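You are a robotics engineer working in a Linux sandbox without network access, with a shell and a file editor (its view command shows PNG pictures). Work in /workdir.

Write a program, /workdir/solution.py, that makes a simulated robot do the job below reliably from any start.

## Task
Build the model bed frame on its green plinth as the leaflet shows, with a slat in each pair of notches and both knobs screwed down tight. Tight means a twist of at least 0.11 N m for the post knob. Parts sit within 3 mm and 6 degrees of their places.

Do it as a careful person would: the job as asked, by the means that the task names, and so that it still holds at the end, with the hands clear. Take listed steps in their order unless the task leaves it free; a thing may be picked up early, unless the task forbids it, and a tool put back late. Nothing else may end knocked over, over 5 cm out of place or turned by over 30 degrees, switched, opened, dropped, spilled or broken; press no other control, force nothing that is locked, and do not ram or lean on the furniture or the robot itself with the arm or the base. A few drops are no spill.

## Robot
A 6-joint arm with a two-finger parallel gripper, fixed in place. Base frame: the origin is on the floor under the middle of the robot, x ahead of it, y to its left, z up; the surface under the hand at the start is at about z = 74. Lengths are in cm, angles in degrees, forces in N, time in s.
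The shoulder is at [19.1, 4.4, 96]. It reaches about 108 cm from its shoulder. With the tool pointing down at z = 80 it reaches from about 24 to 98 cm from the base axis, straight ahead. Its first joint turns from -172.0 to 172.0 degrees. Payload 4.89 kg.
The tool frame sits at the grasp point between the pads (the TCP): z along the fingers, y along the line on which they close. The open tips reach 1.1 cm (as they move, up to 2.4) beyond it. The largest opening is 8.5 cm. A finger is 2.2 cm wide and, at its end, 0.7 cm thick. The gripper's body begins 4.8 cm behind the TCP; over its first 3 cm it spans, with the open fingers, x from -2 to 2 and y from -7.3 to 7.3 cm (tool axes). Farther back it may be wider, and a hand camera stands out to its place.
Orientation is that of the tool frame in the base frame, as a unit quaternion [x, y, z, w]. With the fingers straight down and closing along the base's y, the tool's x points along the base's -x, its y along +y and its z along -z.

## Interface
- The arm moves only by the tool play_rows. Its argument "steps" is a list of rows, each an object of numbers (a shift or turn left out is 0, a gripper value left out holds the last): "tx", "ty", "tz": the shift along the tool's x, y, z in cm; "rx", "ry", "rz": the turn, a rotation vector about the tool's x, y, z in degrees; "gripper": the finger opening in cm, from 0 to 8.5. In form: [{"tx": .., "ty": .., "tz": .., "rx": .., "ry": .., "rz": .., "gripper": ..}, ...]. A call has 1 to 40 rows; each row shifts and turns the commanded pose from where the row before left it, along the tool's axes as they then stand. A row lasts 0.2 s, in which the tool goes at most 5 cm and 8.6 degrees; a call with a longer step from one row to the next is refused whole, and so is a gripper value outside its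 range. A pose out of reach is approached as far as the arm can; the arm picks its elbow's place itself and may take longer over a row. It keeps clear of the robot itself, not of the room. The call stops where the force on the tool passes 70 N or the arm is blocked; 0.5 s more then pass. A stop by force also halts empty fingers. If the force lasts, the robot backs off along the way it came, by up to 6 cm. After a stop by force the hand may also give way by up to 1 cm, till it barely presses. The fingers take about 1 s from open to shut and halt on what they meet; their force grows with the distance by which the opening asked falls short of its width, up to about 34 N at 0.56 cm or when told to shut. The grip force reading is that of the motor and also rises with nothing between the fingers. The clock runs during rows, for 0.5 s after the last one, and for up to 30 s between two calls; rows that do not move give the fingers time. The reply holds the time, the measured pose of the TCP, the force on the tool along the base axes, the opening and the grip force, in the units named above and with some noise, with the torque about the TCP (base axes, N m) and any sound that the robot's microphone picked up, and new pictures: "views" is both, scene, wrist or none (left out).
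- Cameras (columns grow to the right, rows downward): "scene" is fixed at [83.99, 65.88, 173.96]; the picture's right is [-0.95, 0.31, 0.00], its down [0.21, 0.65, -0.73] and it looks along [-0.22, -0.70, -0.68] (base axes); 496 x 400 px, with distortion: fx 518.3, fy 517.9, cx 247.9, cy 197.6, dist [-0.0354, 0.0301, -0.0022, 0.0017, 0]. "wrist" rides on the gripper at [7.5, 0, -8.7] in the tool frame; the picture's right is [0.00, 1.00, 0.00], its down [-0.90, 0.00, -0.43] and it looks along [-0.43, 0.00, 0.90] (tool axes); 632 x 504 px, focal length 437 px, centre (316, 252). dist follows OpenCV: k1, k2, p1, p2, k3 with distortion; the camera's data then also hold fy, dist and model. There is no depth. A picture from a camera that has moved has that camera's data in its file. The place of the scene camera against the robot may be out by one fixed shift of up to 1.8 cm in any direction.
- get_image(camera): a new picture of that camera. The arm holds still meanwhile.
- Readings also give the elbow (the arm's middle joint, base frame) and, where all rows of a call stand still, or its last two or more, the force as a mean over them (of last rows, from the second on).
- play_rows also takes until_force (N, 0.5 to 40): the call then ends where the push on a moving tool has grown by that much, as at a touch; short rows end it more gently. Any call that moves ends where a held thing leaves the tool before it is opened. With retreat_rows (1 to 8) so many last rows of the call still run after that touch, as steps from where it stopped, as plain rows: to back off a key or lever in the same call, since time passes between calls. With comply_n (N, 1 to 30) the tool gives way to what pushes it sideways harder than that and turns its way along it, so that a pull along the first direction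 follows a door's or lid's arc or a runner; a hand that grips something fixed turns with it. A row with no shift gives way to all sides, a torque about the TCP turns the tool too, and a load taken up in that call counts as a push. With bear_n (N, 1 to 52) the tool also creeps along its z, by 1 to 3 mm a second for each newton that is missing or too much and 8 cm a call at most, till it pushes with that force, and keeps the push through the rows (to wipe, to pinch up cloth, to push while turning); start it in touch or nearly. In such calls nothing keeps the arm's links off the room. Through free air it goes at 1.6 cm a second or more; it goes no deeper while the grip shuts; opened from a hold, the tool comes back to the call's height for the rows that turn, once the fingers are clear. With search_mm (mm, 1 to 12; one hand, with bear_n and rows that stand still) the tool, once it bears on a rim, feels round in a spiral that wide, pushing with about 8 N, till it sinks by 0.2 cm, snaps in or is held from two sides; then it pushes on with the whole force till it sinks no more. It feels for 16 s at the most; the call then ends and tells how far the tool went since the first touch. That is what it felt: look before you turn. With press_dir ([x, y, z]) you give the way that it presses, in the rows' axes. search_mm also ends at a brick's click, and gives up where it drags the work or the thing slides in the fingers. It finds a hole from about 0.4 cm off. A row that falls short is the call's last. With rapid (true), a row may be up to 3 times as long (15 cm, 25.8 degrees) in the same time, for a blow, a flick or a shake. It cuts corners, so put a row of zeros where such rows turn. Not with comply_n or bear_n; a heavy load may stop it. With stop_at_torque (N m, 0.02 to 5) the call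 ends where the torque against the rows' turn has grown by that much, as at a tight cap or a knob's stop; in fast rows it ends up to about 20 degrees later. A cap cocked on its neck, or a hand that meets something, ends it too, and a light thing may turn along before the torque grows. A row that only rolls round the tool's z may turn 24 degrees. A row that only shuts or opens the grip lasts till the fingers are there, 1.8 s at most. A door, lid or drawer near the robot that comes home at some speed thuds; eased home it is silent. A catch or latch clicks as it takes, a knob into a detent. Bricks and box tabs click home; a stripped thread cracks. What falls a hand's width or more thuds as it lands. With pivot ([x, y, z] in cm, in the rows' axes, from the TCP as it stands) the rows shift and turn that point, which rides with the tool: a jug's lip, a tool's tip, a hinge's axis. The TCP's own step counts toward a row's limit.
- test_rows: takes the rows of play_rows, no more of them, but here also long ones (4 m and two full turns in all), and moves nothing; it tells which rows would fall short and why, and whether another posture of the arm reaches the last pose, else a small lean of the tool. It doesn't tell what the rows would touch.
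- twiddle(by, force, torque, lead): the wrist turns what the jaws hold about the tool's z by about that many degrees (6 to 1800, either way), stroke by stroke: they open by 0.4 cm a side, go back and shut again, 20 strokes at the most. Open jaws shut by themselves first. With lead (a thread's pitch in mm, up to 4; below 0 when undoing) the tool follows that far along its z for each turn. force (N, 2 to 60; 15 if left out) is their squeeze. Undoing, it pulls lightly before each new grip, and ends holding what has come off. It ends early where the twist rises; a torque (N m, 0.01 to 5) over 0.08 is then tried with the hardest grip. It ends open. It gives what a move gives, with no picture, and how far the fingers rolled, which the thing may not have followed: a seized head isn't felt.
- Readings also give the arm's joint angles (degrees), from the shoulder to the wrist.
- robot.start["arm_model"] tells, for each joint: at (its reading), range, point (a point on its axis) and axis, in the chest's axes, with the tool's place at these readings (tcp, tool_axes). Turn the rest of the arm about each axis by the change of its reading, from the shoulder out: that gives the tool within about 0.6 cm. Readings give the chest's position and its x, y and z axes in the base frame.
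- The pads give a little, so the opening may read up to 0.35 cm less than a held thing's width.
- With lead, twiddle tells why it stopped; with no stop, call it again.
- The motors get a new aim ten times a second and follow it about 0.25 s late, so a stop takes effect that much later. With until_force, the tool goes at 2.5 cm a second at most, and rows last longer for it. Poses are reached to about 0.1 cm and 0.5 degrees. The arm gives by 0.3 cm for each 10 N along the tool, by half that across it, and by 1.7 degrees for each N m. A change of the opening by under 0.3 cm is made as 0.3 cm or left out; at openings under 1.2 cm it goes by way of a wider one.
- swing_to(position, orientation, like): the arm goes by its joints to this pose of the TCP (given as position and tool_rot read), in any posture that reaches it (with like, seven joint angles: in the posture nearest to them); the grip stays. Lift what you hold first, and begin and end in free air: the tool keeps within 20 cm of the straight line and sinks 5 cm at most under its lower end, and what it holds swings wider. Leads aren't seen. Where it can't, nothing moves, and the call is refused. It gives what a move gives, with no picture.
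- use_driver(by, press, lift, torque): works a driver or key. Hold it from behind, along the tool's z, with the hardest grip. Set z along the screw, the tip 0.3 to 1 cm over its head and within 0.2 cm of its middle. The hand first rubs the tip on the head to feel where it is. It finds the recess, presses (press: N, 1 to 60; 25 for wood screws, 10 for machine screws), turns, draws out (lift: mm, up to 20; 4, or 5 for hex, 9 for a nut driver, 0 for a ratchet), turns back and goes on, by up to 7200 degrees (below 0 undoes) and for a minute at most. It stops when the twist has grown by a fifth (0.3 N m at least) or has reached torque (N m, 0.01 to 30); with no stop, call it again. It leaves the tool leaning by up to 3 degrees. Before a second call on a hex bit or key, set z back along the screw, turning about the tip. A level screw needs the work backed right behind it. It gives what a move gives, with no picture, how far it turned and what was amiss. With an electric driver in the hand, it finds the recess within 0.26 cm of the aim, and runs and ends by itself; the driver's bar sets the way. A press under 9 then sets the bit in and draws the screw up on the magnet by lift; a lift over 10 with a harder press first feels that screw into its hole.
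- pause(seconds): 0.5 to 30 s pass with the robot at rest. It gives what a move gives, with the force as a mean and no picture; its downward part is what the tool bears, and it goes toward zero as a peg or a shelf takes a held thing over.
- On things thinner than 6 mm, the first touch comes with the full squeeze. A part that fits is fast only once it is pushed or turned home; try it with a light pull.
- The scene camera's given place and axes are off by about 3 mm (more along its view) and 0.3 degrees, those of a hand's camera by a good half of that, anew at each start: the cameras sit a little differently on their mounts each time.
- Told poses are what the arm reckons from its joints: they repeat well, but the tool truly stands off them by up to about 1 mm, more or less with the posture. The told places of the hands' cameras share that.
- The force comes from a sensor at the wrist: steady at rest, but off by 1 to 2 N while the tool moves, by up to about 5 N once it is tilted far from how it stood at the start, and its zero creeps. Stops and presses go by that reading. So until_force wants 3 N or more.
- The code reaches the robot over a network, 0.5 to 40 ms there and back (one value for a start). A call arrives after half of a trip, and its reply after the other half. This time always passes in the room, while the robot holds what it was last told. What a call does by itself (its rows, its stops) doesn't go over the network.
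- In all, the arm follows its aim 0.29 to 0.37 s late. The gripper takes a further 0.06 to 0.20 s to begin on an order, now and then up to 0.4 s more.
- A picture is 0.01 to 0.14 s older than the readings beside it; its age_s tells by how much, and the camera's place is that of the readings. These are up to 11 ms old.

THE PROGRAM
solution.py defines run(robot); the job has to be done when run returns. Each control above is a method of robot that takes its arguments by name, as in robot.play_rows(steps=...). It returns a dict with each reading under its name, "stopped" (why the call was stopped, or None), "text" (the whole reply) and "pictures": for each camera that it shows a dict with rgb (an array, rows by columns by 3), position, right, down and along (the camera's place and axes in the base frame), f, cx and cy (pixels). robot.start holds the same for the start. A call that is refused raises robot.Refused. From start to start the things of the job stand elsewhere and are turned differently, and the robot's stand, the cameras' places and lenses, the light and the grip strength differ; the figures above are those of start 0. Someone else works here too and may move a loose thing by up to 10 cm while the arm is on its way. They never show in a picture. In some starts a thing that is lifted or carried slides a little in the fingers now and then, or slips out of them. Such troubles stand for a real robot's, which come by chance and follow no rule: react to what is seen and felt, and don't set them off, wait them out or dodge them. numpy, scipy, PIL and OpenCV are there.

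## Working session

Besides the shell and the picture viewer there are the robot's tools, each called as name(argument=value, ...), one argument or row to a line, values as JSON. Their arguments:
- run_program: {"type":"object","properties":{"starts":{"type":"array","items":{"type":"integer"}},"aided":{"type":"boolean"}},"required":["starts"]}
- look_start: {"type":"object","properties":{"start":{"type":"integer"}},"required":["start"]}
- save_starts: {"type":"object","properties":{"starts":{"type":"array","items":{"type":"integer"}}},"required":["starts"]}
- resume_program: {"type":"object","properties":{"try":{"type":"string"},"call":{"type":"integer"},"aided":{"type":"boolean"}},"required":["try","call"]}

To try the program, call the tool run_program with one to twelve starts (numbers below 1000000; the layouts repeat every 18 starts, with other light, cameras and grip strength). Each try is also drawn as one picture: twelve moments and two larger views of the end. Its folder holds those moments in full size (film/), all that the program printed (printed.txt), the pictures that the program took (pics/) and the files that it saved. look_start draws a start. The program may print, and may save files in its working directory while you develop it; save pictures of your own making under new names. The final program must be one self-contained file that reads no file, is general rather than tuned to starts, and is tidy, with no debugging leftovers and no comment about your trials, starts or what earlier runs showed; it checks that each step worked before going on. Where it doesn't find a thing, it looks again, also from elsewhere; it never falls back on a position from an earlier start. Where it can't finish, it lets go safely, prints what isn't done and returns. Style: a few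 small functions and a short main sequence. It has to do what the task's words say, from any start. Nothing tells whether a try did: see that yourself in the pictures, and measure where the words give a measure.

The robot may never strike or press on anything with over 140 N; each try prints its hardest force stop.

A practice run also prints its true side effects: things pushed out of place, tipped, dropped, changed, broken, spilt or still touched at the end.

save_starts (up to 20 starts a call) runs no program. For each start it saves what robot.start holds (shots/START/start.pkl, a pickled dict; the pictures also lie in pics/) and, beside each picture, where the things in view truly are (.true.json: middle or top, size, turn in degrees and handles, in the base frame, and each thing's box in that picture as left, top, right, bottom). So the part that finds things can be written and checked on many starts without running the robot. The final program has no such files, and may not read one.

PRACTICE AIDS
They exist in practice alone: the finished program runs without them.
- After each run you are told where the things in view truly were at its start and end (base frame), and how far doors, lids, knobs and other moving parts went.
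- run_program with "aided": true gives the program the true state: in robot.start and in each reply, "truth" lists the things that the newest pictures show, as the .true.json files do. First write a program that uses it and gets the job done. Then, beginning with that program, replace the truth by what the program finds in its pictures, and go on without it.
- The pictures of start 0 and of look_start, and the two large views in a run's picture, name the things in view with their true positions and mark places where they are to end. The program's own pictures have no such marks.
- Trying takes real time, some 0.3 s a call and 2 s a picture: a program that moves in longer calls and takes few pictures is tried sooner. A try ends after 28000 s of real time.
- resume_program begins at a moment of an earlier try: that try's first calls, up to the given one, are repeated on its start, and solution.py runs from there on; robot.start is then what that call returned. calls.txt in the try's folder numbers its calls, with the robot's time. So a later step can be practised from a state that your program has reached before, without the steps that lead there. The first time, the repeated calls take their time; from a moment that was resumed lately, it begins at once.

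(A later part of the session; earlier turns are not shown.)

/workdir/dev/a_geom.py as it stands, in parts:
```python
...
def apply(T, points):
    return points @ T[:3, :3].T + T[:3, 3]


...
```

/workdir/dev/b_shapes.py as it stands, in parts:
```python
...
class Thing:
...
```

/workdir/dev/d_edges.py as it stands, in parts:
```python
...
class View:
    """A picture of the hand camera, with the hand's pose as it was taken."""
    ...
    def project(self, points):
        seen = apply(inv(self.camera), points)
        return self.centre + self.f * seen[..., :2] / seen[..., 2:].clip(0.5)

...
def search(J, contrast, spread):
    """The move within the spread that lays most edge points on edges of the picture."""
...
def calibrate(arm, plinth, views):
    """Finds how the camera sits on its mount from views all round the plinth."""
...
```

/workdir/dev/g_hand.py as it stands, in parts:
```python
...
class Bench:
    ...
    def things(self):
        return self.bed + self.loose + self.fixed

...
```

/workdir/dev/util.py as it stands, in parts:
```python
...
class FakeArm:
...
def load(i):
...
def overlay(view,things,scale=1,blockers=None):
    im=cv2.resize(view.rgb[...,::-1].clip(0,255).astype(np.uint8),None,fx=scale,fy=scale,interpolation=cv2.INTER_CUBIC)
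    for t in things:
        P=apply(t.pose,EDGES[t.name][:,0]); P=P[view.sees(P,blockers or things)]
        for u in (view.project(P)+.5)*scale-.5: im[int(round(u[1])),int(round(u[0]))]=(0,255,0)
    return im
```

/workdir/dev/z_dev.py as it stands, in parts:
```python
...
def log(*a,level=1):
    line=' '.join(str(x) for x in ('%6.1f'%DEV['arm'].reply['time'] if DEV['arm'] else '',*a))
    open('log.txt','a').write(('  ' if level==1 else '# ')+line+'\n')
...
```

```bash
cd /workdir; python -c "
import pickle
s=pickle.load(open('shots/0/start.pkl','rb'))
import pprint
pprint.pprint(s['arm_model'])
print(s.keys())
"; cat shots/0/pics/*scene*.true.json | head -c 1500; ls shots/0 shots/0/pics
```

```text
{'at': [-71.33, -0.85, 0.0, 99.58, 98.74, 90.01, -71.32],
 'axis': [[0.0, 0.0, 1.0],
          [0.9474, 0.3201, 0.0],
          [0.0, 0.0, 0.0],
          [0.9474, 0.3201, 0.0],
          [-0.9474, -0.3201, 0.0],
          [-0.3201, 0.9474, -0.0001],
          [-0.0001, -0.0001, -1.0]],
 'point': [[6.0, 0.0, 0.0],
           [19.07, 4.42, 0.0],
           [19.07, 4.42, 0.0],
           [6.46, 0.82, 42.5],
           [18.86, -35.89, 36.54],
           [30.89, -31.82, 36.54],
           [34.09, -41.3, 26.54]],
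 'range': [[-170.0, 170.0],
           [-95.0, 112.0],
           [0.0, 0.0],
           [2.0, 164.0],
           [-66.0, 273.0],
           [-170.0, 170.0],
           [-175.0, 175.0]],
 'slides': [False, False, False, False, False, False, False],
 'tcp': [34.09, -41.3, 12.34],
 'tool_axes': [[-1.0, 0.0002, 0.0001],
               [0.0002, 1.0, -0.0001],
               [-0.0001, -0.0001, -1.0]]}
dict_keys(['stopped', 'text', 'time', 'position', 'tool_rot', 'wrist_force', 'ft_torque', 'grip_width', 'finger_force', 'joint angles', 'elbow', 'chest position', 'chest axes', 'pictures', 'arm_model'])
{"time_s": 0.0, "things": [{"name": "model plinth", "centre": [60.9, -37.0, 74.9], "size": [30.0, 21.6, 1.8], "yaw": -49.0, "tilt": 0, "foot_top_z": [74.0, 75.8], "box": [145, 157, 279, 245]}, {"name": "model headboard", "centre": [91.2, -9.8, 80.8], "size": [3.4, 18.0, 13.6], "yaw": -128.0, "tilt": 0, "foot_top_z": [74.0, 87.6], "box": [66, 257, 151, 321]}, {"name": "model footboard", "centre": [39.0, -41.1, 77.6], "size": [3.4, 18.0, 7.2], "yaw": -121.0, "tilt": 0, "foot_top_z": [74.0, 81.2], "box": [250, 152, 314, 183]}, {"name": "side rail", "centre": [78.0, -22.6, 75.5], "size": [22.8, 1.7, 3.0], "yaw": 137.0, "tilt": 0, "foot_top_z": [74.0, 77.0], "box": [121, 229, 201, 269]}, {"name": "side rail", "centre": [82.9, -18.3, 75.5], "size": [22.8, 1.7, 3.0], "yaw": 126.0, "tilt": 0, "foot_top_z": [74.0, 77.0], "box": [109, 240, 180, 293]}, {"name": "center beam", "centre": [48.4, -22.1, 74.8], "size": [24.0, 1.2, 1.6], "yaw": -139.0, "tilt": 0, "foot_top_z": [74.0, 75.6], "box": [248, 196, 296, 258]}, {"name": "bed slat", "centre": [23.8, -42.6, 74.4], "size": [1.6, 15.0, 0.9], "yaw": 92.0, "tilt": 0, "foot_top_z": [74.0, 74.9], "box": [313, 154, 350, 167]}, {"name": "bed slat",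 "centre": [27.2, -66.6, 74.4], "size": [1.6, 15.0, 0.9], "yaw": -138.0, "tilt": 0, "foot_top_z": [74.0, 74.9], "box": [267, 111, 309, 129]}, {"name": "bed slat", "centre": [38.3, -23.6, 74.4], "size": [1.6, 15.0, 0.9], "yaw": -45.0, "tilt": 0, "foot_top_z": [74.0, 74.9], "box": [292, 196, 320, 234]}shots/0:
pics
start.pkl

shots/0/pics:
000_scene.json
000_scene.png
000_scene.true.json
000_wrist.json
000_wrist.png
000_wrist.true.json
```

```bash
cd /workdir; grep -hv '^#' runs/017_start10/log.txt | cut -c1-170; echo; grep -h -E 'WIGGLE|NOT IN|STOP|TROUBLE|bring' runs/017_*/log.txt | cut -c1-200
```

```text
    20.7 13 1 calib 1.00 [ 0.27  0.11 -0.06] [-0.  0.  0.]
    20.7 headboard cost 0.0
    60.9    held q0.54 [ 0.7  -0.07  0.14] [ 0.2 -3.8  0.4] truth [-0.32  0.04 -1.13] yaw -0.7 tilt 3
    69.8    placed q0.85 [-0.04 -0.05 -0.  ] [ 0. -0.  0.] truth [ 0.04 -0.03 -0.04] yaw 0.1 tilt 0
    69.8 footboard cost 0.0
    92.0    held q0.82 [ 0.01  0.05 -0.41] [-0.   0.1  0.1] truth [-0.06 -0.02  0.45] yaw -0.4 tilt 0
    99.2    placed q0.81 [ 0.06 -0.01 -0.  ] [-0.  0. -0.] truth [-0.07  0.04 -0.03] yaw -0.1 tilt 0
    99.2 rail cost 0.0
   114.0    STOP [77.13 -8.53 88.32] stopped in row 9: the held thing left the tool; the commanded pose is now the measured one
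   114.0 TROUBLE the rail slipped out [77.13 -8.53 88.32]
   119.8 now [{'name': 'side rail', 'centre': [77.8, -5.8, 75.5], 'size': [22.8, 1.7, 3.0], 'yaw': 136.0, 'tilt': 0, 'foot_top_z': [74.0, 77.0]}]
   119.8 rail cost 0.0
   133.9    held q0.94 [ 0.   -0.05  0.06] [-0.2  0.1 -0. ] truth [-0.05  0.04 -0.  ] yaw -0.2 tilt 0
   143.7    placed q0.98 [-0.09 -0.02  0.  ] [ 0.  -0.  -0.1] truth [-0.03  0.02 -0.  ] yaw -0.1 tilt 0
   143.7 rail cost 2.5
   173.5    held q0.88 [ 0.08  0.04 -0.27] [-0.3 -2.4  0.1] truth [-0.09  0.01  0.24] yaw 0.5 tilt 0
   183.1    placed q0.89 [-0.01  0.   -0.  ] [-0.  0. -0.] truth [ 0.03 -0.07 -0.06] yaw 0.1 tilt 0
   183.1 beam cost 0.0
   206.7    held q0.96 [-0.1   0.09 -0.15] [ 2.   1.  -0.1] truth [ 0.06 -0.03  0.18] yaw 0.3 tilt 0
   216.9    placed q0.94 [ 0.09 -0.01 -0.  ] [0.  0.  0.1] truth [-0.25 -0.03 -0.03] yaw -0.0 tilt 0
   216.9 slat cost 10.5
   242.1    held q1.00 [0.04 0.04 0.06] [-0.1 -0.5  0.1] truth [-0.02  0.13  0.03] yaw -0.2 tilt 18
   250.2    placed q0.96 [-0.07 -0.1  -0.  ] [ 0.  -0.  -0.2] truth [ 0.14  0.1  -0.1 ] yaw -0.4 tilt 0
   250.2 slat cost 1.0
   272.4    held q0.95 [-0.04  0.03 -0.01] [-0.1  0.1  0. ] truth [-0.02 -0.    0.05] yaw 0.4 tilt 0
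   279.9    WIGGLE 0.38 -0.08 [-0.7, 0.7, 4.7]
   283.9    placed q0.95 [ 0.02 -0.   -0.  ] [0. 0. 0.] truth [-0.   -0.   -0.07] yaw 0.4 tilt 0
   283.9 slat cost 0.8
   302.0    held q0.96 [ 0.19  0.03 -0.17] [-0.1  1.9 -0. ] truth [ 0.05  0.01 -0.03] yaw 0.2 tilt 2
   311.2    placed q0.95 [-0.01 -0.07 -0.  ] [0.  0.  0.1] truth [-0.09  0.07 -0.13] yaw 0.2 tilt 0
   311.2 slat cost 0.8
   332.7    held q0.91 [-0.04  0.03  0.02] [-0.1  0.1 -0.1] truth [0.01 0.04 0.05] yaw 0.1 tilt 0
   341.9    placed q0.96 [-0.   -0.04 -0.  ] [0.  0.  0.3] truth [ 0.02  0.07 -0.13] yaw 0.0 tilt 0
   341.9 slat cost 0.8
   365.9    held q0.96 [-0.03  0.04  0.07] [-0.1 -0.6  0.1] truth [0.01 0.04 0.  ] yaw 0.3 tilt 0
   375.5    placed q0.99 [-0.03 -0.02 -0.  ] [ 0. -0.  0.] truth [ 0.02 -0.03 -0.06] yaw 0.3 tilt 0
   375.5 slat cost 0.8
   393.4    STOP [ 62.51 -45.47  79.27] stopped in row 12: the held thing left the tool; the commanded pose is now the measured one
   393.4 TROUBLE the slat slipped out [ 62.51 -45.47  79.27]
   399.1 now [{'name': 'bed slat', 'centre': [62.8, -50.1, 74.4], 'size': [1.6, 15.0, 0.9], 'yaw': -155.0, 'tilt': 0, 'foot_top_z': [74.0, 74.9]}]
   399.1 slat cost 0.8
   416.0    held q0.93 [-0.09  0.04  0.12] [-0.1 -1.1  0.1] truth [ 0.08 -0.01 -0.03] yaw 0.0 tilt 0
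   426.0    placed q1.00 [ 0.02 -0.01 -0.  ] [ 0.  -0.  -0.1] truth [ 0.06  0.04 -0.08] yaw 0.3 tilt 0
   426.0 knob cost 0.0
   442.0    held q0.84 [-0.06 -0.04  0.11] [ 0.  -0.1  0. ] truth [ 0.02  0.01 -0.11] yaw -0.0 tilt 0
   449.9    WIGGLE 0.67 0.18 [2.6, 2.1, 4.0]
   514.0    twiddle 950.0 None [ 85.9  -24.98  91.23]
   577.0    twiddle 1850.0 None [ 85.72 -24.93  91.03]
   614.2    twiddle 2159.0 the twist at the wrist rose to the torque asked for [ 85.77 -24.88  91.05]
   626.9    twiddle 2159.0 the twist at the wrist rose to the torque asked for [ 85.79 -24.89  91.07]
   628.8    placed q0.91 [ 0.04 -0.08 -0.  ] [ 0. -0.  0.] truth [ 0.   -0.03  0.07] yaw 33.1 tilt 0
   628.8    bring near [105.8   -2.4   73.95] [85.  0. 74.] 4.395870895016998
   654.7 knob cost 0.0
   674.7    held q0.80 [-0.06  0.04  0.02] [ 0.  2. -0.] truth [ 0.08  0.01 -0.02] yaw -0.3 tilt 0
   744.8    twiddle 960.0 None [ 76.44 -37.76  91.12]
   809.5    twiddle 1860.0 None [ 76.55 -37.77  90.83]
   846.2    twiddle 2143.0 the twist at the wrist rose to the torque asked for [ 76.41 -37.8   90.72]
   858.5    twiddle 2144.0 the twist at the wrist rose to the torque asked for [ 76.41 -37.8   90.73]
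   860.4    placed q0.90 [ 0.01  0.02 -0.  ] [-0.  0. -0.] truth [-0.07  0.02  0.06] yaw -87.1 tilt 0

   114.0    STOP [77.13 -8.53 88.32] stopped in row 9: the held thing left the tool; the commanded pose is now the measured one
   114.0 TROUBLE the rail slipped out [77.13 -8.53 88.32]
   279.9    WIGGLE 0.38 -0.08 [-0.7, 0.7, 4.7]
   393.4    STOP [ 62.51 -45.47  79.27] stopped in row 12: the held thing left the tool; the commanded pose is now the measured one
   393.4 TROUBLE the slat slipped out [ 62.51 -45.47  79.27]
   449.9    WIGGLE 0.67 0.18 [2.6, 2.1, 4.0]
   628.8    bring near [105.8   -2.4   73.95] [85.  0. 74.] 4.395870895016998
    85.9    STOP [ 50.75 -43.95  94.12] stopped in row 6: the held thing left the tool; the commanded pose is now the measured one
    85.9 TROUBLE the footboard slipped out [ 50.75 -43.95  94.12]
   122.1    WIGGLE 0.53 -0.05 [-2.0, 2.1, 0.3]
   648.0    bring near [105.8  -22.6   73.95] [84.68 -7.41 74.  ] 5.7397836951018935
   103.2    WIGGLE 0.32 -0.27 [-1.9, 1.6, 3.4]
   140.6    WIGGLE 0.82 0.51 [3.4, -2.9, 2.9]
   143.7    WIGGLE 0.51 0.24 [2.1, -1.1, 3.4]
   192.2    WIGGLE 1.34 0.50 [-0.2, -0.3, 1.0]
   195.2    WIGGLE 0.50 -0.04 [0.4, 0.1, 4.2]
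   349.9    STOP [ 43.64 -82.44  83.6 ] stopped in row 40: the arm was blocked (forearm on something outside); the commanded pose is now the measured one
   349.9 TROUBLE the arm was stopped: stopped in row 40: the arm was blocked (forearm on something outside); the commanded pose is now the measured one [ 43.64 -82.44  83.6 ]
   358.9    STOP [ 43.07 -81.99  83.66] stopped in row 8: the arm was blocked; the commanded pose is now the measured one
   358.9 TROUBLE the arm was stopped: stopped in row 8: the arm was blocked; the commanded pose is now the measured one [ 43.07 -81.99  83.66]
   367.7    STOP [ 42.88 -81.88  83.56] stopped in row 7: the arm was blocked; the commanded pose is now the measured one
   367.7 TROUBLE the arm was stopped: stopped in row 7: the arm was blocked; the commanded pose is now the measured one [ 42.88 -81.88  83.56]
   285.5    WIGGLE 0.99 0.94 [-1.0, 0.9, 4.7]
   288.6    WIGGLE 0.94 0.93 [-0.8, -0.4, 4.1]
   288.6    NOT IN
   331.8    WIGGLE 0.49 0.07 [-3.1, 2.2, 5.3]
   663.2    WIGGLE 0.26 0.26 [-1.5, -1.6, 3.7]
   666.3    WIGGLE 0.26 0.26 [-1.1, -1.4, 5.4]
   666.3    NOT IN
    73.8    WIGGLE 0.47 -0.15 [-1.2, 0.3, 2.8]
   166.8    WIGGLE 1.37 -0.04 [-1.1, 0.8, 4.7]
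   271.9    WIGGLE 0.35 0.11 [0.3, 0.9, 3.4]
    93.2    WIGGLE 0.33 -0.36 [-1.6, 0.2, 3.8]
   375.5    WIGGLE 1.47 0.99 [3.2, -2.3, 2.0]
   378.6    WIGGLE 0.99 0.07 [1.9, -1.5, 1.9]
    62.1    WIGGLE 0.38 -0.21 [1.7, -1.0, 0.0]
   117.7    WIGGLE 1.45 0.05 [-1.7, 1.4, 6.4]
   273.2    STOP [ 54.   -40.76  87.07] stopped in row 14: the held thing left the tool; the commanded pose is now the measured one
   273.2 TROUBLE the slat slipped out [ 54.   -40.76  87.07]
```

```bash
cd /workdir; python - <<'E'
import re,glob,numpy as np
for tag in ('part','held','placed','bed'):
    qs=[]
    for f in sorted(glob.glob('runs/017_*/log.txt')):
        name=None
        for l in open(f):
            m=re.search(r'\d (\w+) cost',l)
            if m: name=m.group(1)
            m=re.search(r'   %s q([\d.]+) \[(.*?)\] \[(.*?)\]'%tag,l)
            if m: qs.append((float(m.group(1)),name,f.split('/')[1],m.group(2),m.group(3)))
    qs.sort(); print(tag,len(qs)); 
    for q in qs[:6]: print('  ',q)
    if tag in('part','bed'):
        qs.sort(key=lambda q:-np.linalg.norm(np.array(q[3].split(),float)))
        for q in qs[:4]: print('  big',q)
E
```

```text
part 109
   (0.61, 'beam', '017_start13', ' 0.2   0.04 -0.03', '0.  0.  0.9')
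   (0.66, 'beam', '017_start17', '-0.11  0.05  0.01', '-0.  -0.   0.2')
   (0.66, 'beam', '017_start9', '-0.44  0.02 -0.05', '0.  0.  0.2')
   (0.73, 'beam', '017_start16', ' 0.1   0.05 -0.03', '0.  0.  0.3')
   (0.75, 'knob', '017_start13', '-0.03  0.07  0.02', '-0. -0.  0.')
   (0.8, 'rail', '017_start16', '-0.48  0.1  -0.05', '-0.  -0.  -0.2')
  big (0.8, 'rail', '017_start16', '-0.48  0.1  -0.05', '-0.  -0.  -0.2')
  big (0.66, 'beam', '017_start9', '-0.44  0.02 -0.05', '0.  0.  0.2')
  big (0.88, 'rail', '017_start2', ' 0.43  0.07 -0.04', '-0.   0.   0.3')
  big (0.85, 'slat', '017_start13', '-0.37  0.04 -0.02', '-0.   0.   0.1')
held 103
   (0.54, 'headboard', '017_start10', ' 0.7  -0.07  0.14', ' 0.2 -3.8  0.4')
   (0.64, 'footboard', '017_start13', '-0.01  0.01 -0.23', ' 0.2  0.4 -0.1')
   (0.66, 'footboard', '017_start17', '-0.05  0.01 -0.3 ', ' 0.3  0.6 -0. ')
   (0.75, 'knob', '017_start13', '-0.04  0.01  0.27', ' 0.   0.6 -0. ')
   (0.76, 'knob', '017_start17', '-0.05 -0.01  0.05', ' 0.  -0.2  0. ')
   (0.76, 'rail', '017_start16', '0.54 0.03 0.1 ', '-0.2 -0.4 -0.1')
placed 103
   (0.56, 'slat', '017_start5', ' 0.   -0.12 -0.  ', ' 0.  -0.   0.2')
   (0.68, 'footboard', '017_start13', ' 0.06 -0.05 -0.  ', '-0.   0.  -0.1')
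   (0.69, 'footboard', '017_start17', '-0.01 -0.08 -0.  ', ' 0.   0.  -0.1')
   (0.73, 'slat', '017_start2', '0.01 0.05 0.  ', '-0.   0.   0.2')
   (0.75, 'slat', '017_start13', '-0.    0.02 -0.  ', ' 0.   0.  -0.1')
   (0.76, 'beam', '017_start16', '-0.01  0.01 -0.  ', '-0.   0.   0.2')
bed 206
   (0.54, 'slat', '017_start13', '0.02 0.09 0.  ', ' 0.1 -0.1 -0.3')
   (0.56, 'slat', '017_start13', '-0.01 -0.02  0.02', '-0.   0.   0.2')
   (0.57, 'slat', '017_start13', '-0.    0.03  0.04', ' 0.1 -0.   0.1')
   (0.58, 'slat', '017_start4', '-0.04  0.08  0.04', '-0.   0.1 -0.1')
   (0.6, 'slat', '017_start4', '-0.    0.05  0.01', ' 0.  -0.1 -0.2')
   (0.62, 'beam', '017_start4', '0.04 0.01 0.06', '-0.  -0.1  0. ')
  big (0.63, 'slat', '017_start2', ' 0.24  0.01 -0.07', '-0.1  0.2  0.2')
  big (0.69, 'beam', '017_start17', '-0.19 -0.05  0.05', '-0.   0.1  0.2')
  big (0.89, 'rail', '017_start4', '-0.19 -0.   -0.06', '-0.1 -0.  -0.2')
  big (0.95, 'footboard', '017_start17', '-0.04 -0.1   0.16', '0.1 0.  0.2')
```

```bash
cd /workdir; grep -B9 -A3 -E 'NOT IN' runs/017_*/log.txt | cut -c1-190; echo; grep -h 'held q' runs/017_*/log.txt | awk '{print}' | python -c "
import sys,re,numpy as np
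for l in sys.stdin:
    m=re.search(r'q([\d.]+) \[(.*?)\] \[(.*?)\] truth \[(.*?)\]',l)
    if not m: continue
    a=[np.array(x.split(),float) for x in m.groups()]
    if np.abs(a[1]).max()>.35 or np.abs(a[2]).max()>2.5 or np.abs(a[3]).max()>.3: print(l.strip())
"
```

```text
runs/017_start2/log.txt-   250.7    placed q0.80 [-0.    0.16  0.  ] [-0.   0.  -0.2] truth [0.03 0.07 0.  ] yaw -0.2 tilt 0
runs/017_start2/log.txt-   250.7 slat cost 0.8
runs/017_start2/log.txt-#  259.0    part q0.84 [-0.32 -0.02 -0.03] [-0.  -0.   0.5] truth [0.32 0.02 0.03] yaw -0.5 tilt 0
runs/017_start2/log.txt-#  264.5    grip 1.6 [0.0, -0.2, 0.0] [-0.1  -0.06  0.06] [-0.   0.   0.1]
runs/017_start2/log.txt-   276.6    held q0.92 [-0.09 -0.07  0.11] [ 0.2 -0.   0.1] truth [ 0.4   0.03 -0.04] yaw 0.3 tilt 0
runs/017_start2/log.txt-#  276.6    bed q0.72 [-0.11 -0.06  0.09] [-0.  -0.1 -0.3]
runs/017_start2/log.txt-#  282.4    down 0.99
runs/017_start2/log.txt-   285.5    WIGGLE 0.99 0.94 [-1.0, 0.9, 4.7]
runs/017_start2/log.txt-   288.6    WIGGLE 0.94 0.93 [-0.8, -0.4, 4.1]
runs/017_start2/log.txt:   288.6    NOT IN
runs/017_start2/log.txt-#  292.1    bed q0.65 [ 0.04 -0.05  0.  ] [ 0.  -0.1 -0. ]
runs/017_start2/log.txt-   292.1    placed q0.73 [0.01 0.05 0.  ] [-0.   0.   0.2] truth [-0.26 -0.11  0.83] yaw 0.7 tilt 7
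runs/017_start2/log.txt-   292.1 slat cost 0.8
--
runs/017_start2/log.txt-   637.5    placed q0.92 [ 0.01 -0.02  0.  ] [-0.  0.  0.] truth [-0.05  0.02  0.06] yaw 1.9 tilt 0
runs/017_start2/log.txt-   637.5 knob cost 0.0
runs/017_start2/log.txt-#  644.3    part q0.91 [ 0.06 -0.07 -0.02] [ 0.  0. -0.] truth [-0.06  0.07  0.02] yaw 0.0 tilt 0
runs/017_start2/log.txt-#  649.4    grip 2.48 [0.0, 0.5, 0.1] [ 0.01  0.02 -0.06] [-0.3  0.  -0.1]
runs/017_start2/log.txt-   654.6    held q0.92 [-0.07 -0.07  0.22] [-0.  -0.5 -0. ] truth [-0.01  0.07 -0.16] yaw -1.0 tilt 0
runs/017_start2/log.txt-#  654.6    bed q0.76 [ 0.04 -0.04 -0.08] [-0.1 -0.  -0. ]
runs/017_start2/log.txt-#  660.1    down 0.26
runs/017_start2/log.txt-   663.2    WIGGLE 0.26 0.26 [-1.5, -1.6, 3.7]
runs/017_start2/log.txt-   666.3    WIGGLE 0.26 0.26 [-1.1, -1.4, 5.4]
runs/017_start2/log.txt:   666.3    NOT IN
runs/017_start2/log.txt-   733.1    twiddle 1050.0 None [ 67.07 -30.14  91.17]
runs/017_start2/log.txt-   797.9    twiddle 1950.0 None [ 67.06 -30.06  90.91]
runs/017_start2/log.txt-   833.7    twiddle 2154.0 the twist at the wrist rose to the torque asked for [ 67.08 -30.14  90.79]

60.9    held q0.54 [ 0.7  -0.07  0.14] [ 0.2 -3.8  0.4] truth [-0.32  0.04 -1.13] yaw -0.7 tilt 3
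92.0    held q0.82 [ 0.01  0.05 -0.41] [-0.   0.1  0.1] truth [-0.06 -0.02  0.45] yaw -0.4 tilt 0
267.5    held q0.98 [ 0.44  0.   -0.03] [-0.2  1.8  0.1] truth [ 0.02  0.16 -0.08] yaw 0.3 tilt 18
437.1    held q0.96 [ 0.07 -0.    0.05] [ 0.1 -2.6  0. ] truth [-0.03 -0.04 -0.22] yaw 0.1 tilt 3
182.6    held q0.76 [0.54 0.03 0.1 ] [-0.2 -0.4 -0.1] truth [-0.15 -0.02 -0.04] yaw 0.6 tilt 1
85.2    held q0.66 [-0.05  0.01 -0.3 ] [ 0.3  0.6 -0. ] truth [-0.02 -0.01  0.32] yaw 0.4 tilt 0
276.6    held q0.92 [-0.09 -0.07  0.11] [ 0.2 -0.   0.1] truth [ 0.4   0.03 -0.04] yaw 0.3 tilt 0
195.3    held q0.93 [ 0.22  0.03 -0.45] [-0.2 -4.9 -0.1] truth [ 0.03 -0.    0.42] yaw -0.4 tilt 0
181.8    held q0.97 [ 0.23 -0.01 -0.49] [0.  0.4 0.1] truth [-0.27 -0.    0.56] yaw -0.2 tilt 0
178.1    held q0.96 [ 0.53 -0.04 -0.53] [ 0.2 -0.4  0.3] truth [-0.04  0.06  0.65] yaw -0.3 tilt 0
```

```bash
cd /workdir; python - <<'E'
import pickle,glob
f=sorted(glob.glob('runs/017_start2/k*pkl'))[-1]
d=pickle.load(open(f,'rb'))
for t in d['truth']: print(t['name'],t['centre'],t['yaw'],t['tilt'])
E
grep -A7 '292.1 slat' runs/017_start2/log.txt; cat runs/017_start2/printed.txt | head; ls runs/017_start2/film
```

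```text
model plinth [71.3, -44.3, 74.9] 139.0 0
model headboard [62.4, -36.6, 81.8] -41.0 0
model footboard [80.2, -52.1, 78.6] 139.0 0
side rail [66.3, -50.0, 79.5] -41.0 3
side rail [76.2, -38.7, 79.5] 139.0 3
center beam [71.3, -44.4, 78.4] -41.0 0
bed slat [67.4, -41.0, 79.6] 139.0 0
bed slat [72.6, -45.5, 79.6] -41.0 0
bed slat [70.0, -43.3, 79.6] 139.0 0
bed slat [77.7, -49.9, 79.6] -41.0 0
bed slat [75.1, -47.7, 79.6] -41.0 0
bed slat [64.9, -38.8, 79.6] -41.0 0
post knob [67.1, -30.1, 89.0] -38.0 0
post knob [56.6, -42.2, 89.0] -39.0 0
   292.1 slat cost 0.8
#  304.8    part q0.94 [0.11 0.01 0.01] [-0.   0.   0.5] truth [-0.11 -0.   -0.01] yaw -0.5 tilt 0
#  310.1    grip 1.6 [0.7, -0.5, 0.1] [-0.01 -0.03  0.05] [-0.1  0.1  0.3]
   323.3    held q0.96 [-0.08 -0.07  0.08] [ 0.2 -0.2  0. ] truth [-0.07  0.05  0.  ] yaw 0.3 tilt 0
#  323.3    bed q0.75 [-0.05 -0.03 -0.07] [-0.  -0.2  0.1]
#  328.7    down 0.49
   331.8    WIGGLE 0.49 0.07 [-3.1, 2.2, 5.3]
#  335.9    bed q0.63 [-0. -0. -0.] [-0.1 -0.2 -0.1]
done
00_0s.png
01_46s.png
02_76s.png
03_108s.png
04_149s.png
05_188s.png
06_243s.png
07_309s.png
08_385s.png
09_454s.png
10_656s.png
11_848s.png
```

```bash
cd /workdir; cat > tmp/kload.py <<'E'
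import sys; sys.path.insert(0,'/workdir/dev')
from util import *
import cv2
def kload(f):
    d=pickle.load(open(f,'rb')); arm=FakeArm(); arm.mount=d['mount']; arm.tool=d['tool']; arm.width=d['width']
    view=View(d['pic'],arm); things=[]
    for n,p,pl in d['things']:
        t=Thing(n,p); t.place=pl; things.append(t)
    return d,view,things,(things[d['part']] if d['part'] is not None else None)
E
cat > tmp/m1.py <<'E'
from kload import *
ims=[]
for i in (0,1,2,3,4,5):
    arm,views,tr=load(i); ims.append(views[[0,2,4,1,3,2][i]].rgb[...,::-1].astype(np.uint8))
cv2.imwrite('/workdir/tmp/m.png',np.vstack([np.hstack(ims[:3]),np.hstack(ims[3:])]))
E
cd tmp; python m1.py
```

```text
(no output)
```

View /workdir/tmp/m.png

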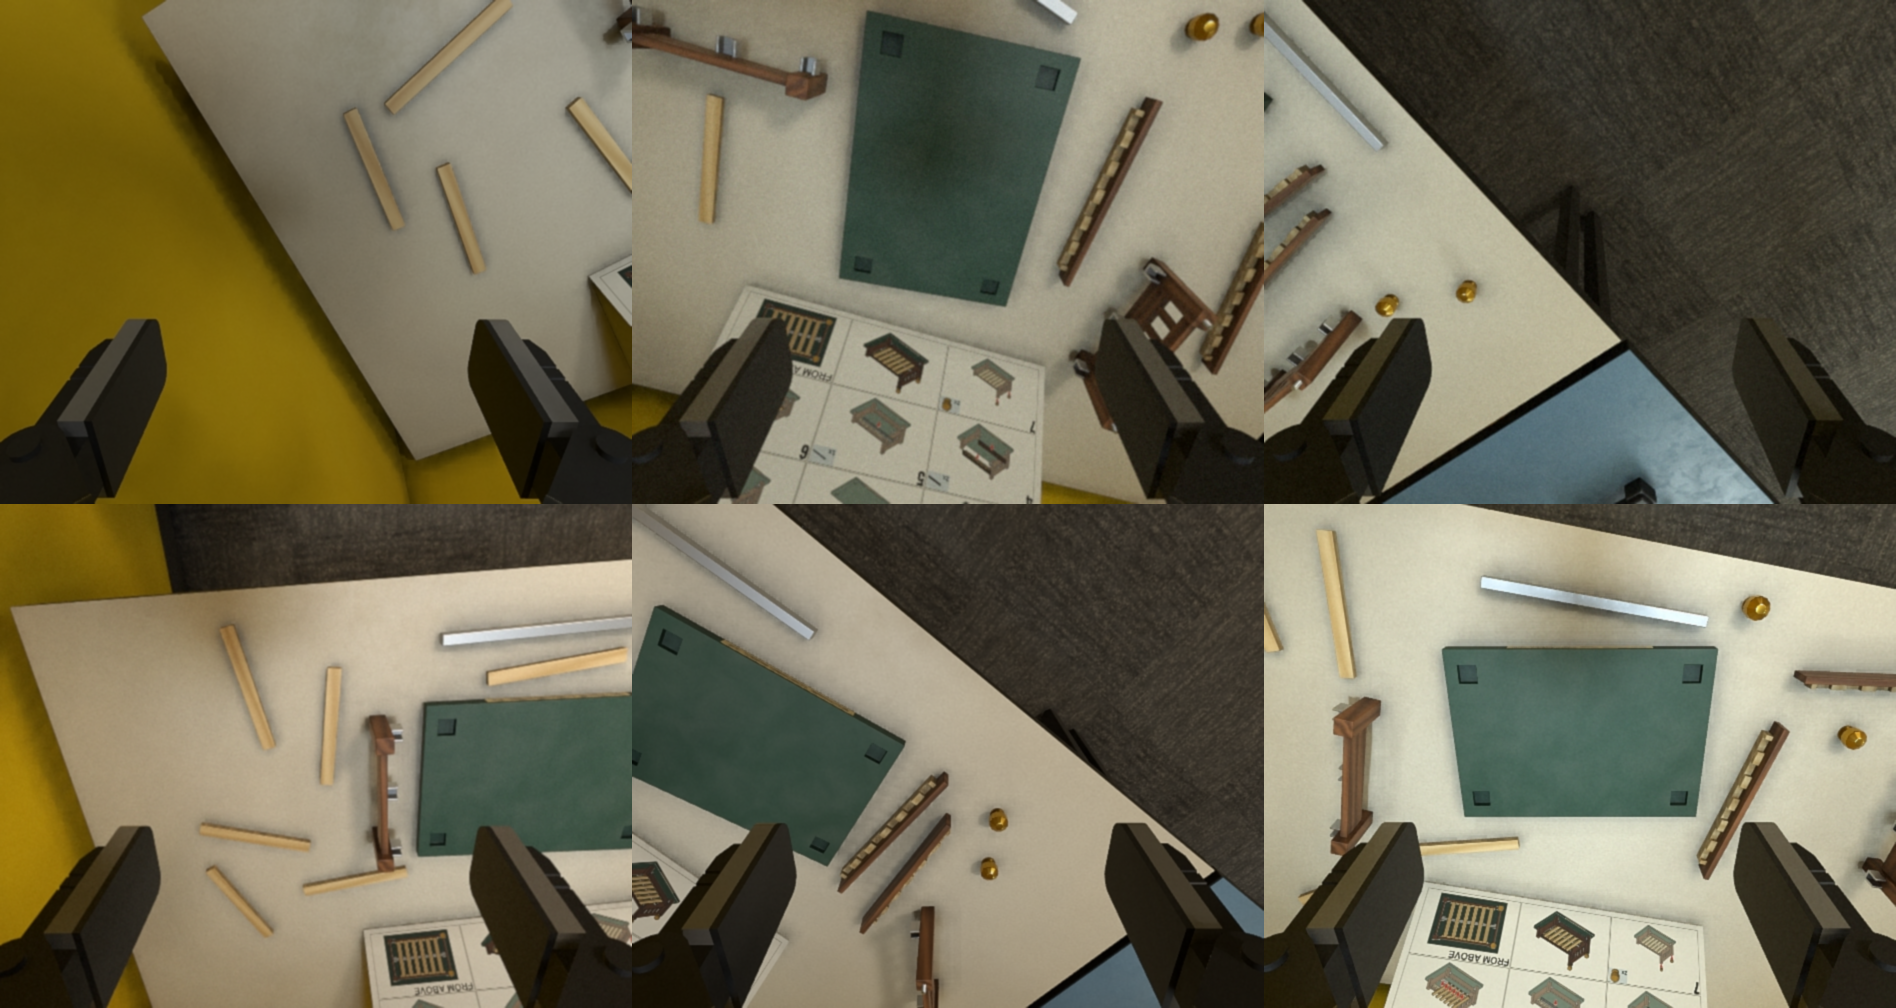

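```bash
cd /workdir/tmp; cat > m2.py <<'E'
from kload import *
ims=[]
for f in sorted(glob.glob('/workdir/runs/017_start2/k*pkl')):
    d,view,things,part=kload(f)
    if abs(d['time']-259)<.3 or abs(d['time']-276.6)<.3:
        print(f); ims.append(overlay(view,[part],1.5,things))
cv2.imwrite('/workdir/tmp/m.png',np.hstack(ims))
E
python m2.py
```

```text
/workdir/runs/017_start2/k019_part.pkl
/workdir/runs/017_start2/k020_held.pkl
```

View /workdir/tmp/m.png

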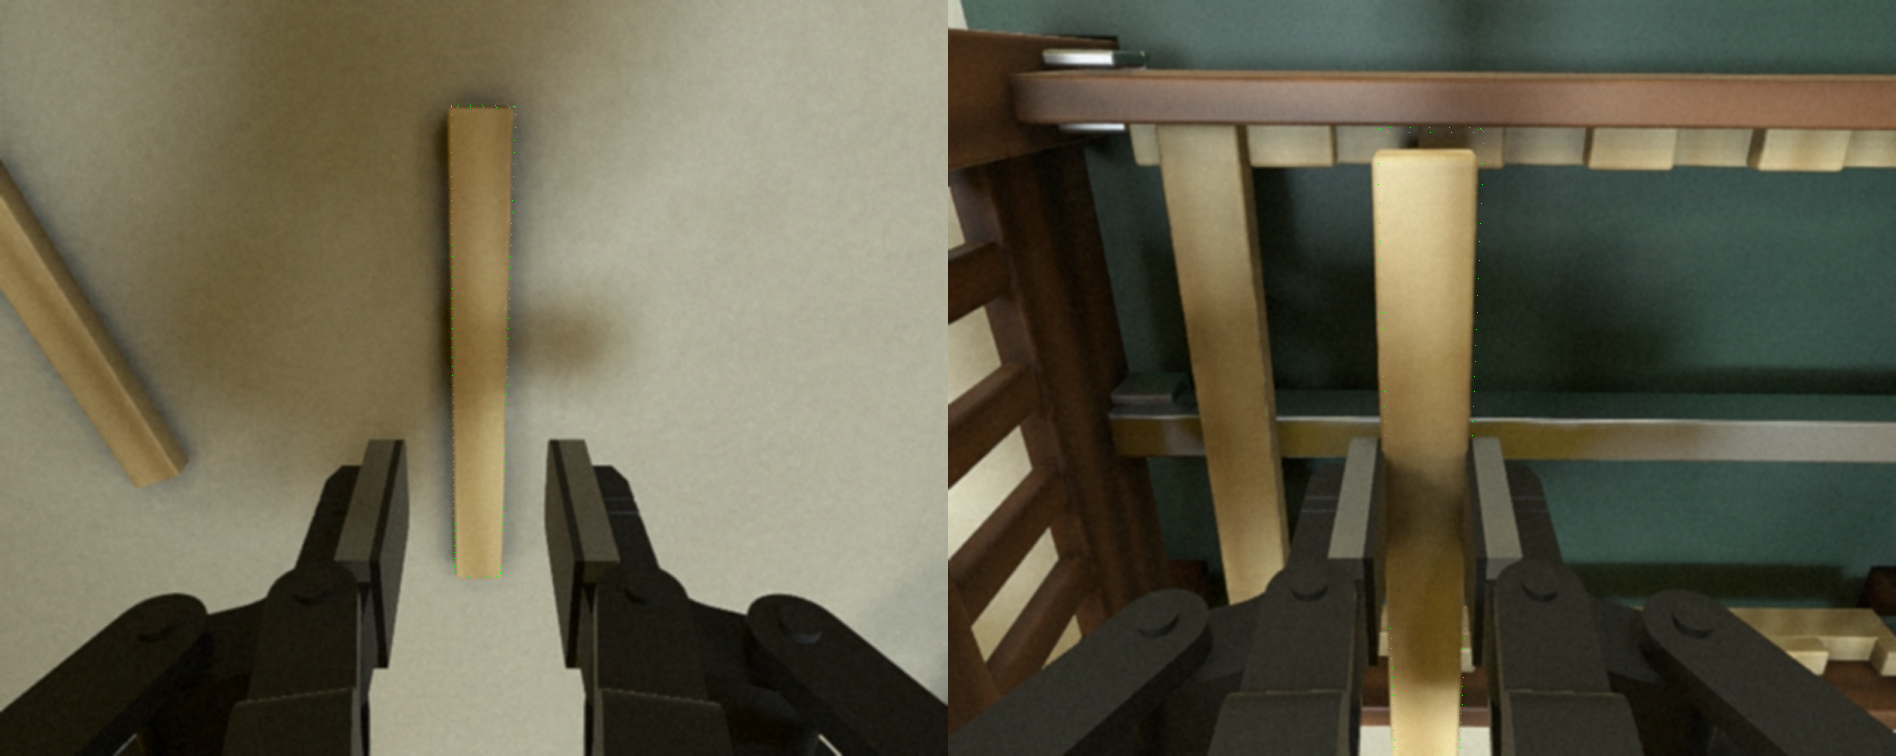

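```bash
cd /workdir/tmp; cat > c1.py <<'E'
from kload import *
def sil(view,boxes,where):
    m=np.zeros(view.rgb.shape[:2],np.uint8)
    for b in boxes:
        P=apply(where,np.array(list(product(*b.T))))
        if (apply(inv(view.camera),P)[:,2]<1).any(): continue
        cv2.fillConvexPoly(m,cv2.convexHull(np.rint(view.project(P)).astype(np.int32)),1)
    return m
out={}
for i in range(18):
    arm,views,tr=load(i)
    pl=[t for t in tr if t.name=='plinth'][0]; calibrate(arm,pl,views[5:])
    for j,v in enumerate(views[:5]):
        lg=np.log(v.rgb+4); feat=np.dstack([lg[...,0]-lg[...,1],lg[...,1]-lg[...,2],lg[...,1]])
        ms=[sil(v,t.boxes,t.pose) for t in tr]; hand=sil(v,v.hand,v.tool); tot=sum(ms)+hand
        hull=np.zeros_like(hand); cv2.fillConvexPoly(hull,cv2.convexHull(np.rint(v.project(np.array([t.position for t in tr if t.name!='leaflet']))).astype(np.int32)),1)
        tab=(hull>0)&(cv2.dilate(tot,np.ones((7,7)))==0)
        if tab.sum()<500: continue
        ref=np.median(feat[tab],0)
        # blind reference: median of the brighter, greyer pixels
        out.setdefault('ref',[]).append([i,j,*ref])
        out.setdefault('table',[]).append(feat[tab][::40]-ref)
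        out.setdefault('hand',[]).append(feat[cv2.erode(hand,np.ones((21,21)))>0][::40]-ref)
        for t,m in zip(tr,ms):
            k=(cv2.erode(m,np.ones((3,3)))>0)&(tot==1)
            out.setdefault(t.name,[]).append(feat[k][::(30 if t.name in('plinth','leaflet') else 2)]-ref)
pickle.dump(out,open('col.pkl','wb'))
r=np.array(out['ref'])
for i in range(18): print(i,r[r[:,0]==i][:,2:].T.round(2).tolist())
for k in out:
    if k!='ref':
        a=np.vstack(out[k]); print(k,len(a)); print(np.percentile(a,[1,5,25,50,75,95,99],axis=0).T.round(2))
E
OMP_NUM_THREADS=1 python c1.py
```

```text
0 [[0.02, 0.02, 0.02, 0.02, 0.02], [0.1, 0.1, 0.1, 0.09, 0.09], [5.05, 5.0, 5.03, 5.01, 5.12]]
1 [[0.03, 0.03, 0.04, 0.03, 0.03], [0.14, 0.14, 0.14, 0.14, 0.14], [5.13, 5.14, 5.09, 5.22, 5.15]]
2 [[0.01, 0.01, 0.01, 0.0, 0.0], [0.13, 0.12, 0.12, 0.12, 0.12], [5.09, 5.19, 5.25, 5.22, 5.18]]
3 [[0.07, 0.07, 0.07, 0.07, 0.07], [0.15, 0.14, 0.15, 0.14, 0.14], [5.17, 5.16, 5.17, 5.15, 5.12]]
4 [[0.05, 0.06, 0.06, 0.05, 0.05], [0.13, 0.13, 0.13, 0.13, 0.13], [5.08, 5.13, 5.0, 5.06, 5.04]]
5 [[0.02, 0.01, 0.01, 0.01, 0.01], [0.13, 0.12, 0.12, 0.12, 0.11], [5.27, 5.3, 5.33, 5.32, 5.34]]
6 [[0.02, 0.02, 0.02, 0.02, 0.02], [0.12, 0.11, 0.11, 0.11, 0.1], [5.0, 5.01, 5.07, 5.16, 5.08]]
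7 [[0.08, 0.07, 0.07, 0.07, 0.07], [0.15, 0.14, 0.14, 0.13, 0.13], [4.99, 5.08, 4.99, 4.95, 5.08]]
8 [[0.07, 0.07, 0.07, 0.07, 0.06], [0.16, 0.16, 0.16, 0.15, 0.15], [5.15, 5.14, 5.21, 5.15, 5.09]]
9 [[0.08, 0.07, 0.07, 0.07, 0.06], [0.17, 0.15, 0.16, 0.15, 0.15], [5.04, 5.03, 5.0, 5.11, 5.11]]
10 [[0.04, 0.04, 0.05, 0.04, 0.05], [0.16, 0.15, 0.17, 0.16, 0.16], [5.09, 5.14, 5.0, 5.09, 5.04]]
11 [[0.01, 0.01, 0.01, 0.0, 0.0], [0.1, 0.1, 0.09, 0.09, 0.08], [5.27, 5.29, 5.32, 5.35, 5.25]]
12 [[0.05, 0.05, 0.04, 0.04, 0.04], [0.17, 0.17, 0.16, 0.15, 0.15], [5.1, 5.05, 5.15, 5.2, 5.17]]
13 [[0.05, 0.05, 0.06, 0.06, 0.06], [0.14, 0.14, 0.15, 0.14, 0.15], [5.03, 5.05, 5.0, 5.2, 5.18]]
14 [[0.03, 0.03, 0.03, 0.03, 0.03], [0.14, 0.13, 0.14, 0.13, 0.13], [5.15, 5.13, 5.1, 5.15, 5.21]]
15 [[0.01, 0.01, 0.02, 0.01, 0.01], [0.12, 0.12, 0.13, 0.12, 0.12], [5.05, 5.08, 5.13, 5.21, 5.17]]
16 [[0.04, 0.04, 0.04, 0.04, 0.04], [0.13, 0.13, 0.13, 0.12, 0.12], [5.16, 5.15, 5.2, 5.2, 5.14]]
17 [[0.04, 0.04, 0.04, 0.03, 0.03], [0.1, 0.1, 0.09, 0.09, 0.09], [5.19, 5.18, 5.17, 5.2, 5.11]]
table 95515
[[-0.03 -0.02 -0.01  0.    0.01  0.03  0.06]
 [-0.04 -0.03 -0.01  0.    0.01  0.05  0.1 ]
 [-0.44 -0.23 -0.06 -0.    0.05  0.11  0.15]]
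hand 95040
[[-0.17 -0.01  0.04  0.09  0.15  0.23  0.28]
 [-0.09 -0.01  0.09  0.24  0.51  1.45  2.3 ]
 [-2.65 -2.19 -1.9  -1.65 -1.24 -0.19  0.04]]
plinth 62689
[[-0.37 -0.35 -0.31 -0.29 -0.26 -0.2  -0.  ]
 [-0.04 -0.02  0.    0.02  0.04  0.08  0.17]
 [-1.3  -1.   -0.78 -0.71 -0.66 -0.58 -0.5 ]]
headboard 90774
[[-0.02  0.02  0.23  0.32  0.36  0.4   0.44]
 [-0.07  0.01  0.2   0.3   0.36  0.44  0.53]
 [-1.99 -1.68 -1.37 -1.19 -0.96 -0.46 -0.18]]
footboard 103442
[[-0.09 -0.03  0.19  0.27  0.31  0.36  0.4 ]
 [-0.16 -0.08  0.12  0.21  0.28  0.38  0.46]
 [-1.77 -1.46 -1.17 -0.91 -0.68 -0.2   0.07]]
rail 132608
[[ 0.02  0.07  0.11  0.19  0.28  0.34  0.39]
 [ 0.01  0.09  0.17  0.22  0.28  0.44  0.54]
 [-1.69 -1.53 -1.08 -0.82 -0.56 -0.23 -0.11]]
beam 69206
[[-0.1  -0.09 -0.07 -0.06 -0.03  0.01  0.02]
 [-0.17 -0.16 -0.14 -0.11 -0.06  0.02  0.03]
 [-0.54 -0.47 -0.21 -0.    0.16  0.36  0.43]]
slat 209701
[[ 0.03  0.07  0.1   0.12  0.14  0.17  0.21]
 [ 0.05  0.13  0.2   0.24  0.28  0.34  0.45]
 [-0.8  -0.62 -0.27 -0.14 -0.06  0.04  0.1 ]]
knob 15303
[[ 0.04  0.13  0.23  0.27  0.32  0.39  0.42]
 [ 0.15  0.39  0.77  1.02  1.37  2.03  2.35]
 [-1.32 -1.   -0.82 -0.64 -0.48 -0.08  0.16]]
leaflet 31853
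[[-0.18 -0.1  -0.02 -0.01 -0.    0.14  0.23]
 [-0.05 -0.03 -0.02 -0.01  0.03  0.24  1.69]
 [-1.28 -1.13 -0.4   0.02  0.07  0.13  0.16]]
```

```bash
cd /workdir/tmp; python - <<'E'
import cv2,numpy as np
ims=[cv2.imread(f'/workdir/shots/{i}/pics/000_scene.png') for i in (1,4,6,8,11,12,15,17)]
ims=[cv2.resize(i,(496,400)) for i in ims]
cv2.imwrite('m.png',np.vstack([np.hstack(ims[:4]),np.hstack(ims[4:])]))
import pickle
for i in range(18):
    s=pickle.load(open(f'/workdir/shots/{i}/start.pkl','rb')); print(i,s['position'],s['chest position'],s['pictures']['scene']['position'],s['pictures']['wrist']['f'])
E
```

```text
0 [34.08, -41.31, 108.33] [0.01, 0.0, 95.99] [ 83.99  65.88 173.96] 437.2
1 [40.13, -39.9, 101.48] [-0.01, 0.02, 95.99] [ 88.52  31.24 164.  ] 437.2
2 [28.61, -39.68, 98.89] [0.02, 0.0, 95.99] [ 91.87  30.23 142.6 ] 437.2
3 [30.75, -41.12, 101.59] [0.0, -0.02, 96.0] [ 69.14  53.03 136.66] 437.2
4 [26.16, -46.28, 104.79] [-0.0, 0.0, 96.0] [ 72.41  57.42 140.57] 437.2
5 [59.7, -9.56, 108.66] [-0.0, -0.0, 96.0] [ 82.13  16.94 163.08] 437.2
6 [49.02, -7.63, 102.59] [0.0, 0.0, 96.0] [114.41  65.11 157.79] 437.2
7 [41.07, -34.13, 106.56] [0.01, -0.0, 96.01] [ 70.26  51.93 143.14] 437.2
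8 [48.21, -28.29, 106.01] [-0.01, 0.0, 96.0] [ 66.28  47.92 159.36] 437.2
9 [56.39, 11.34, 102.89] [-0.02, -0.02, 96.0] [107.17  83.52 169.91] 437.2
10 [56.6, -5.88, 101.54] [-0.0, -0.01, 96.0] [ 78.87  61.66 143.03] 437.2
11 [58.59, 5.26, 100.13] [0.01, 0.01, 95.98] [ 76.85  76.54 161.51] 437.2
12 [21.85, -39.75, 101.25] [-0.01, 0.01, 96.01] [122.33  52.8  158.11] 437.2
13 [26.02, -52.46, 99.98] [0.01, 0.02, 96.0] [ 90.38  29.13 165.43] 437.2
14 [31.42, -38.85, 99.38] [0.01, 0.0, 96.0] [ 74.01  24.77 161.37] 437.2
15 [55.67, 6.57, 101.42] [0.01, 0.01, 96.0] [ 82.07  52.56 187.75] 437.2
16 [30.01, -41.9, 105.5] [0.01, 0.0, 95.98] [ 63.65  67.89 165.72] 437.2
17 [58.44, -15.81, 101.31] [-0.01, -0.0, 96.01] [ 89.37  19.62 168.99] 437.2
```

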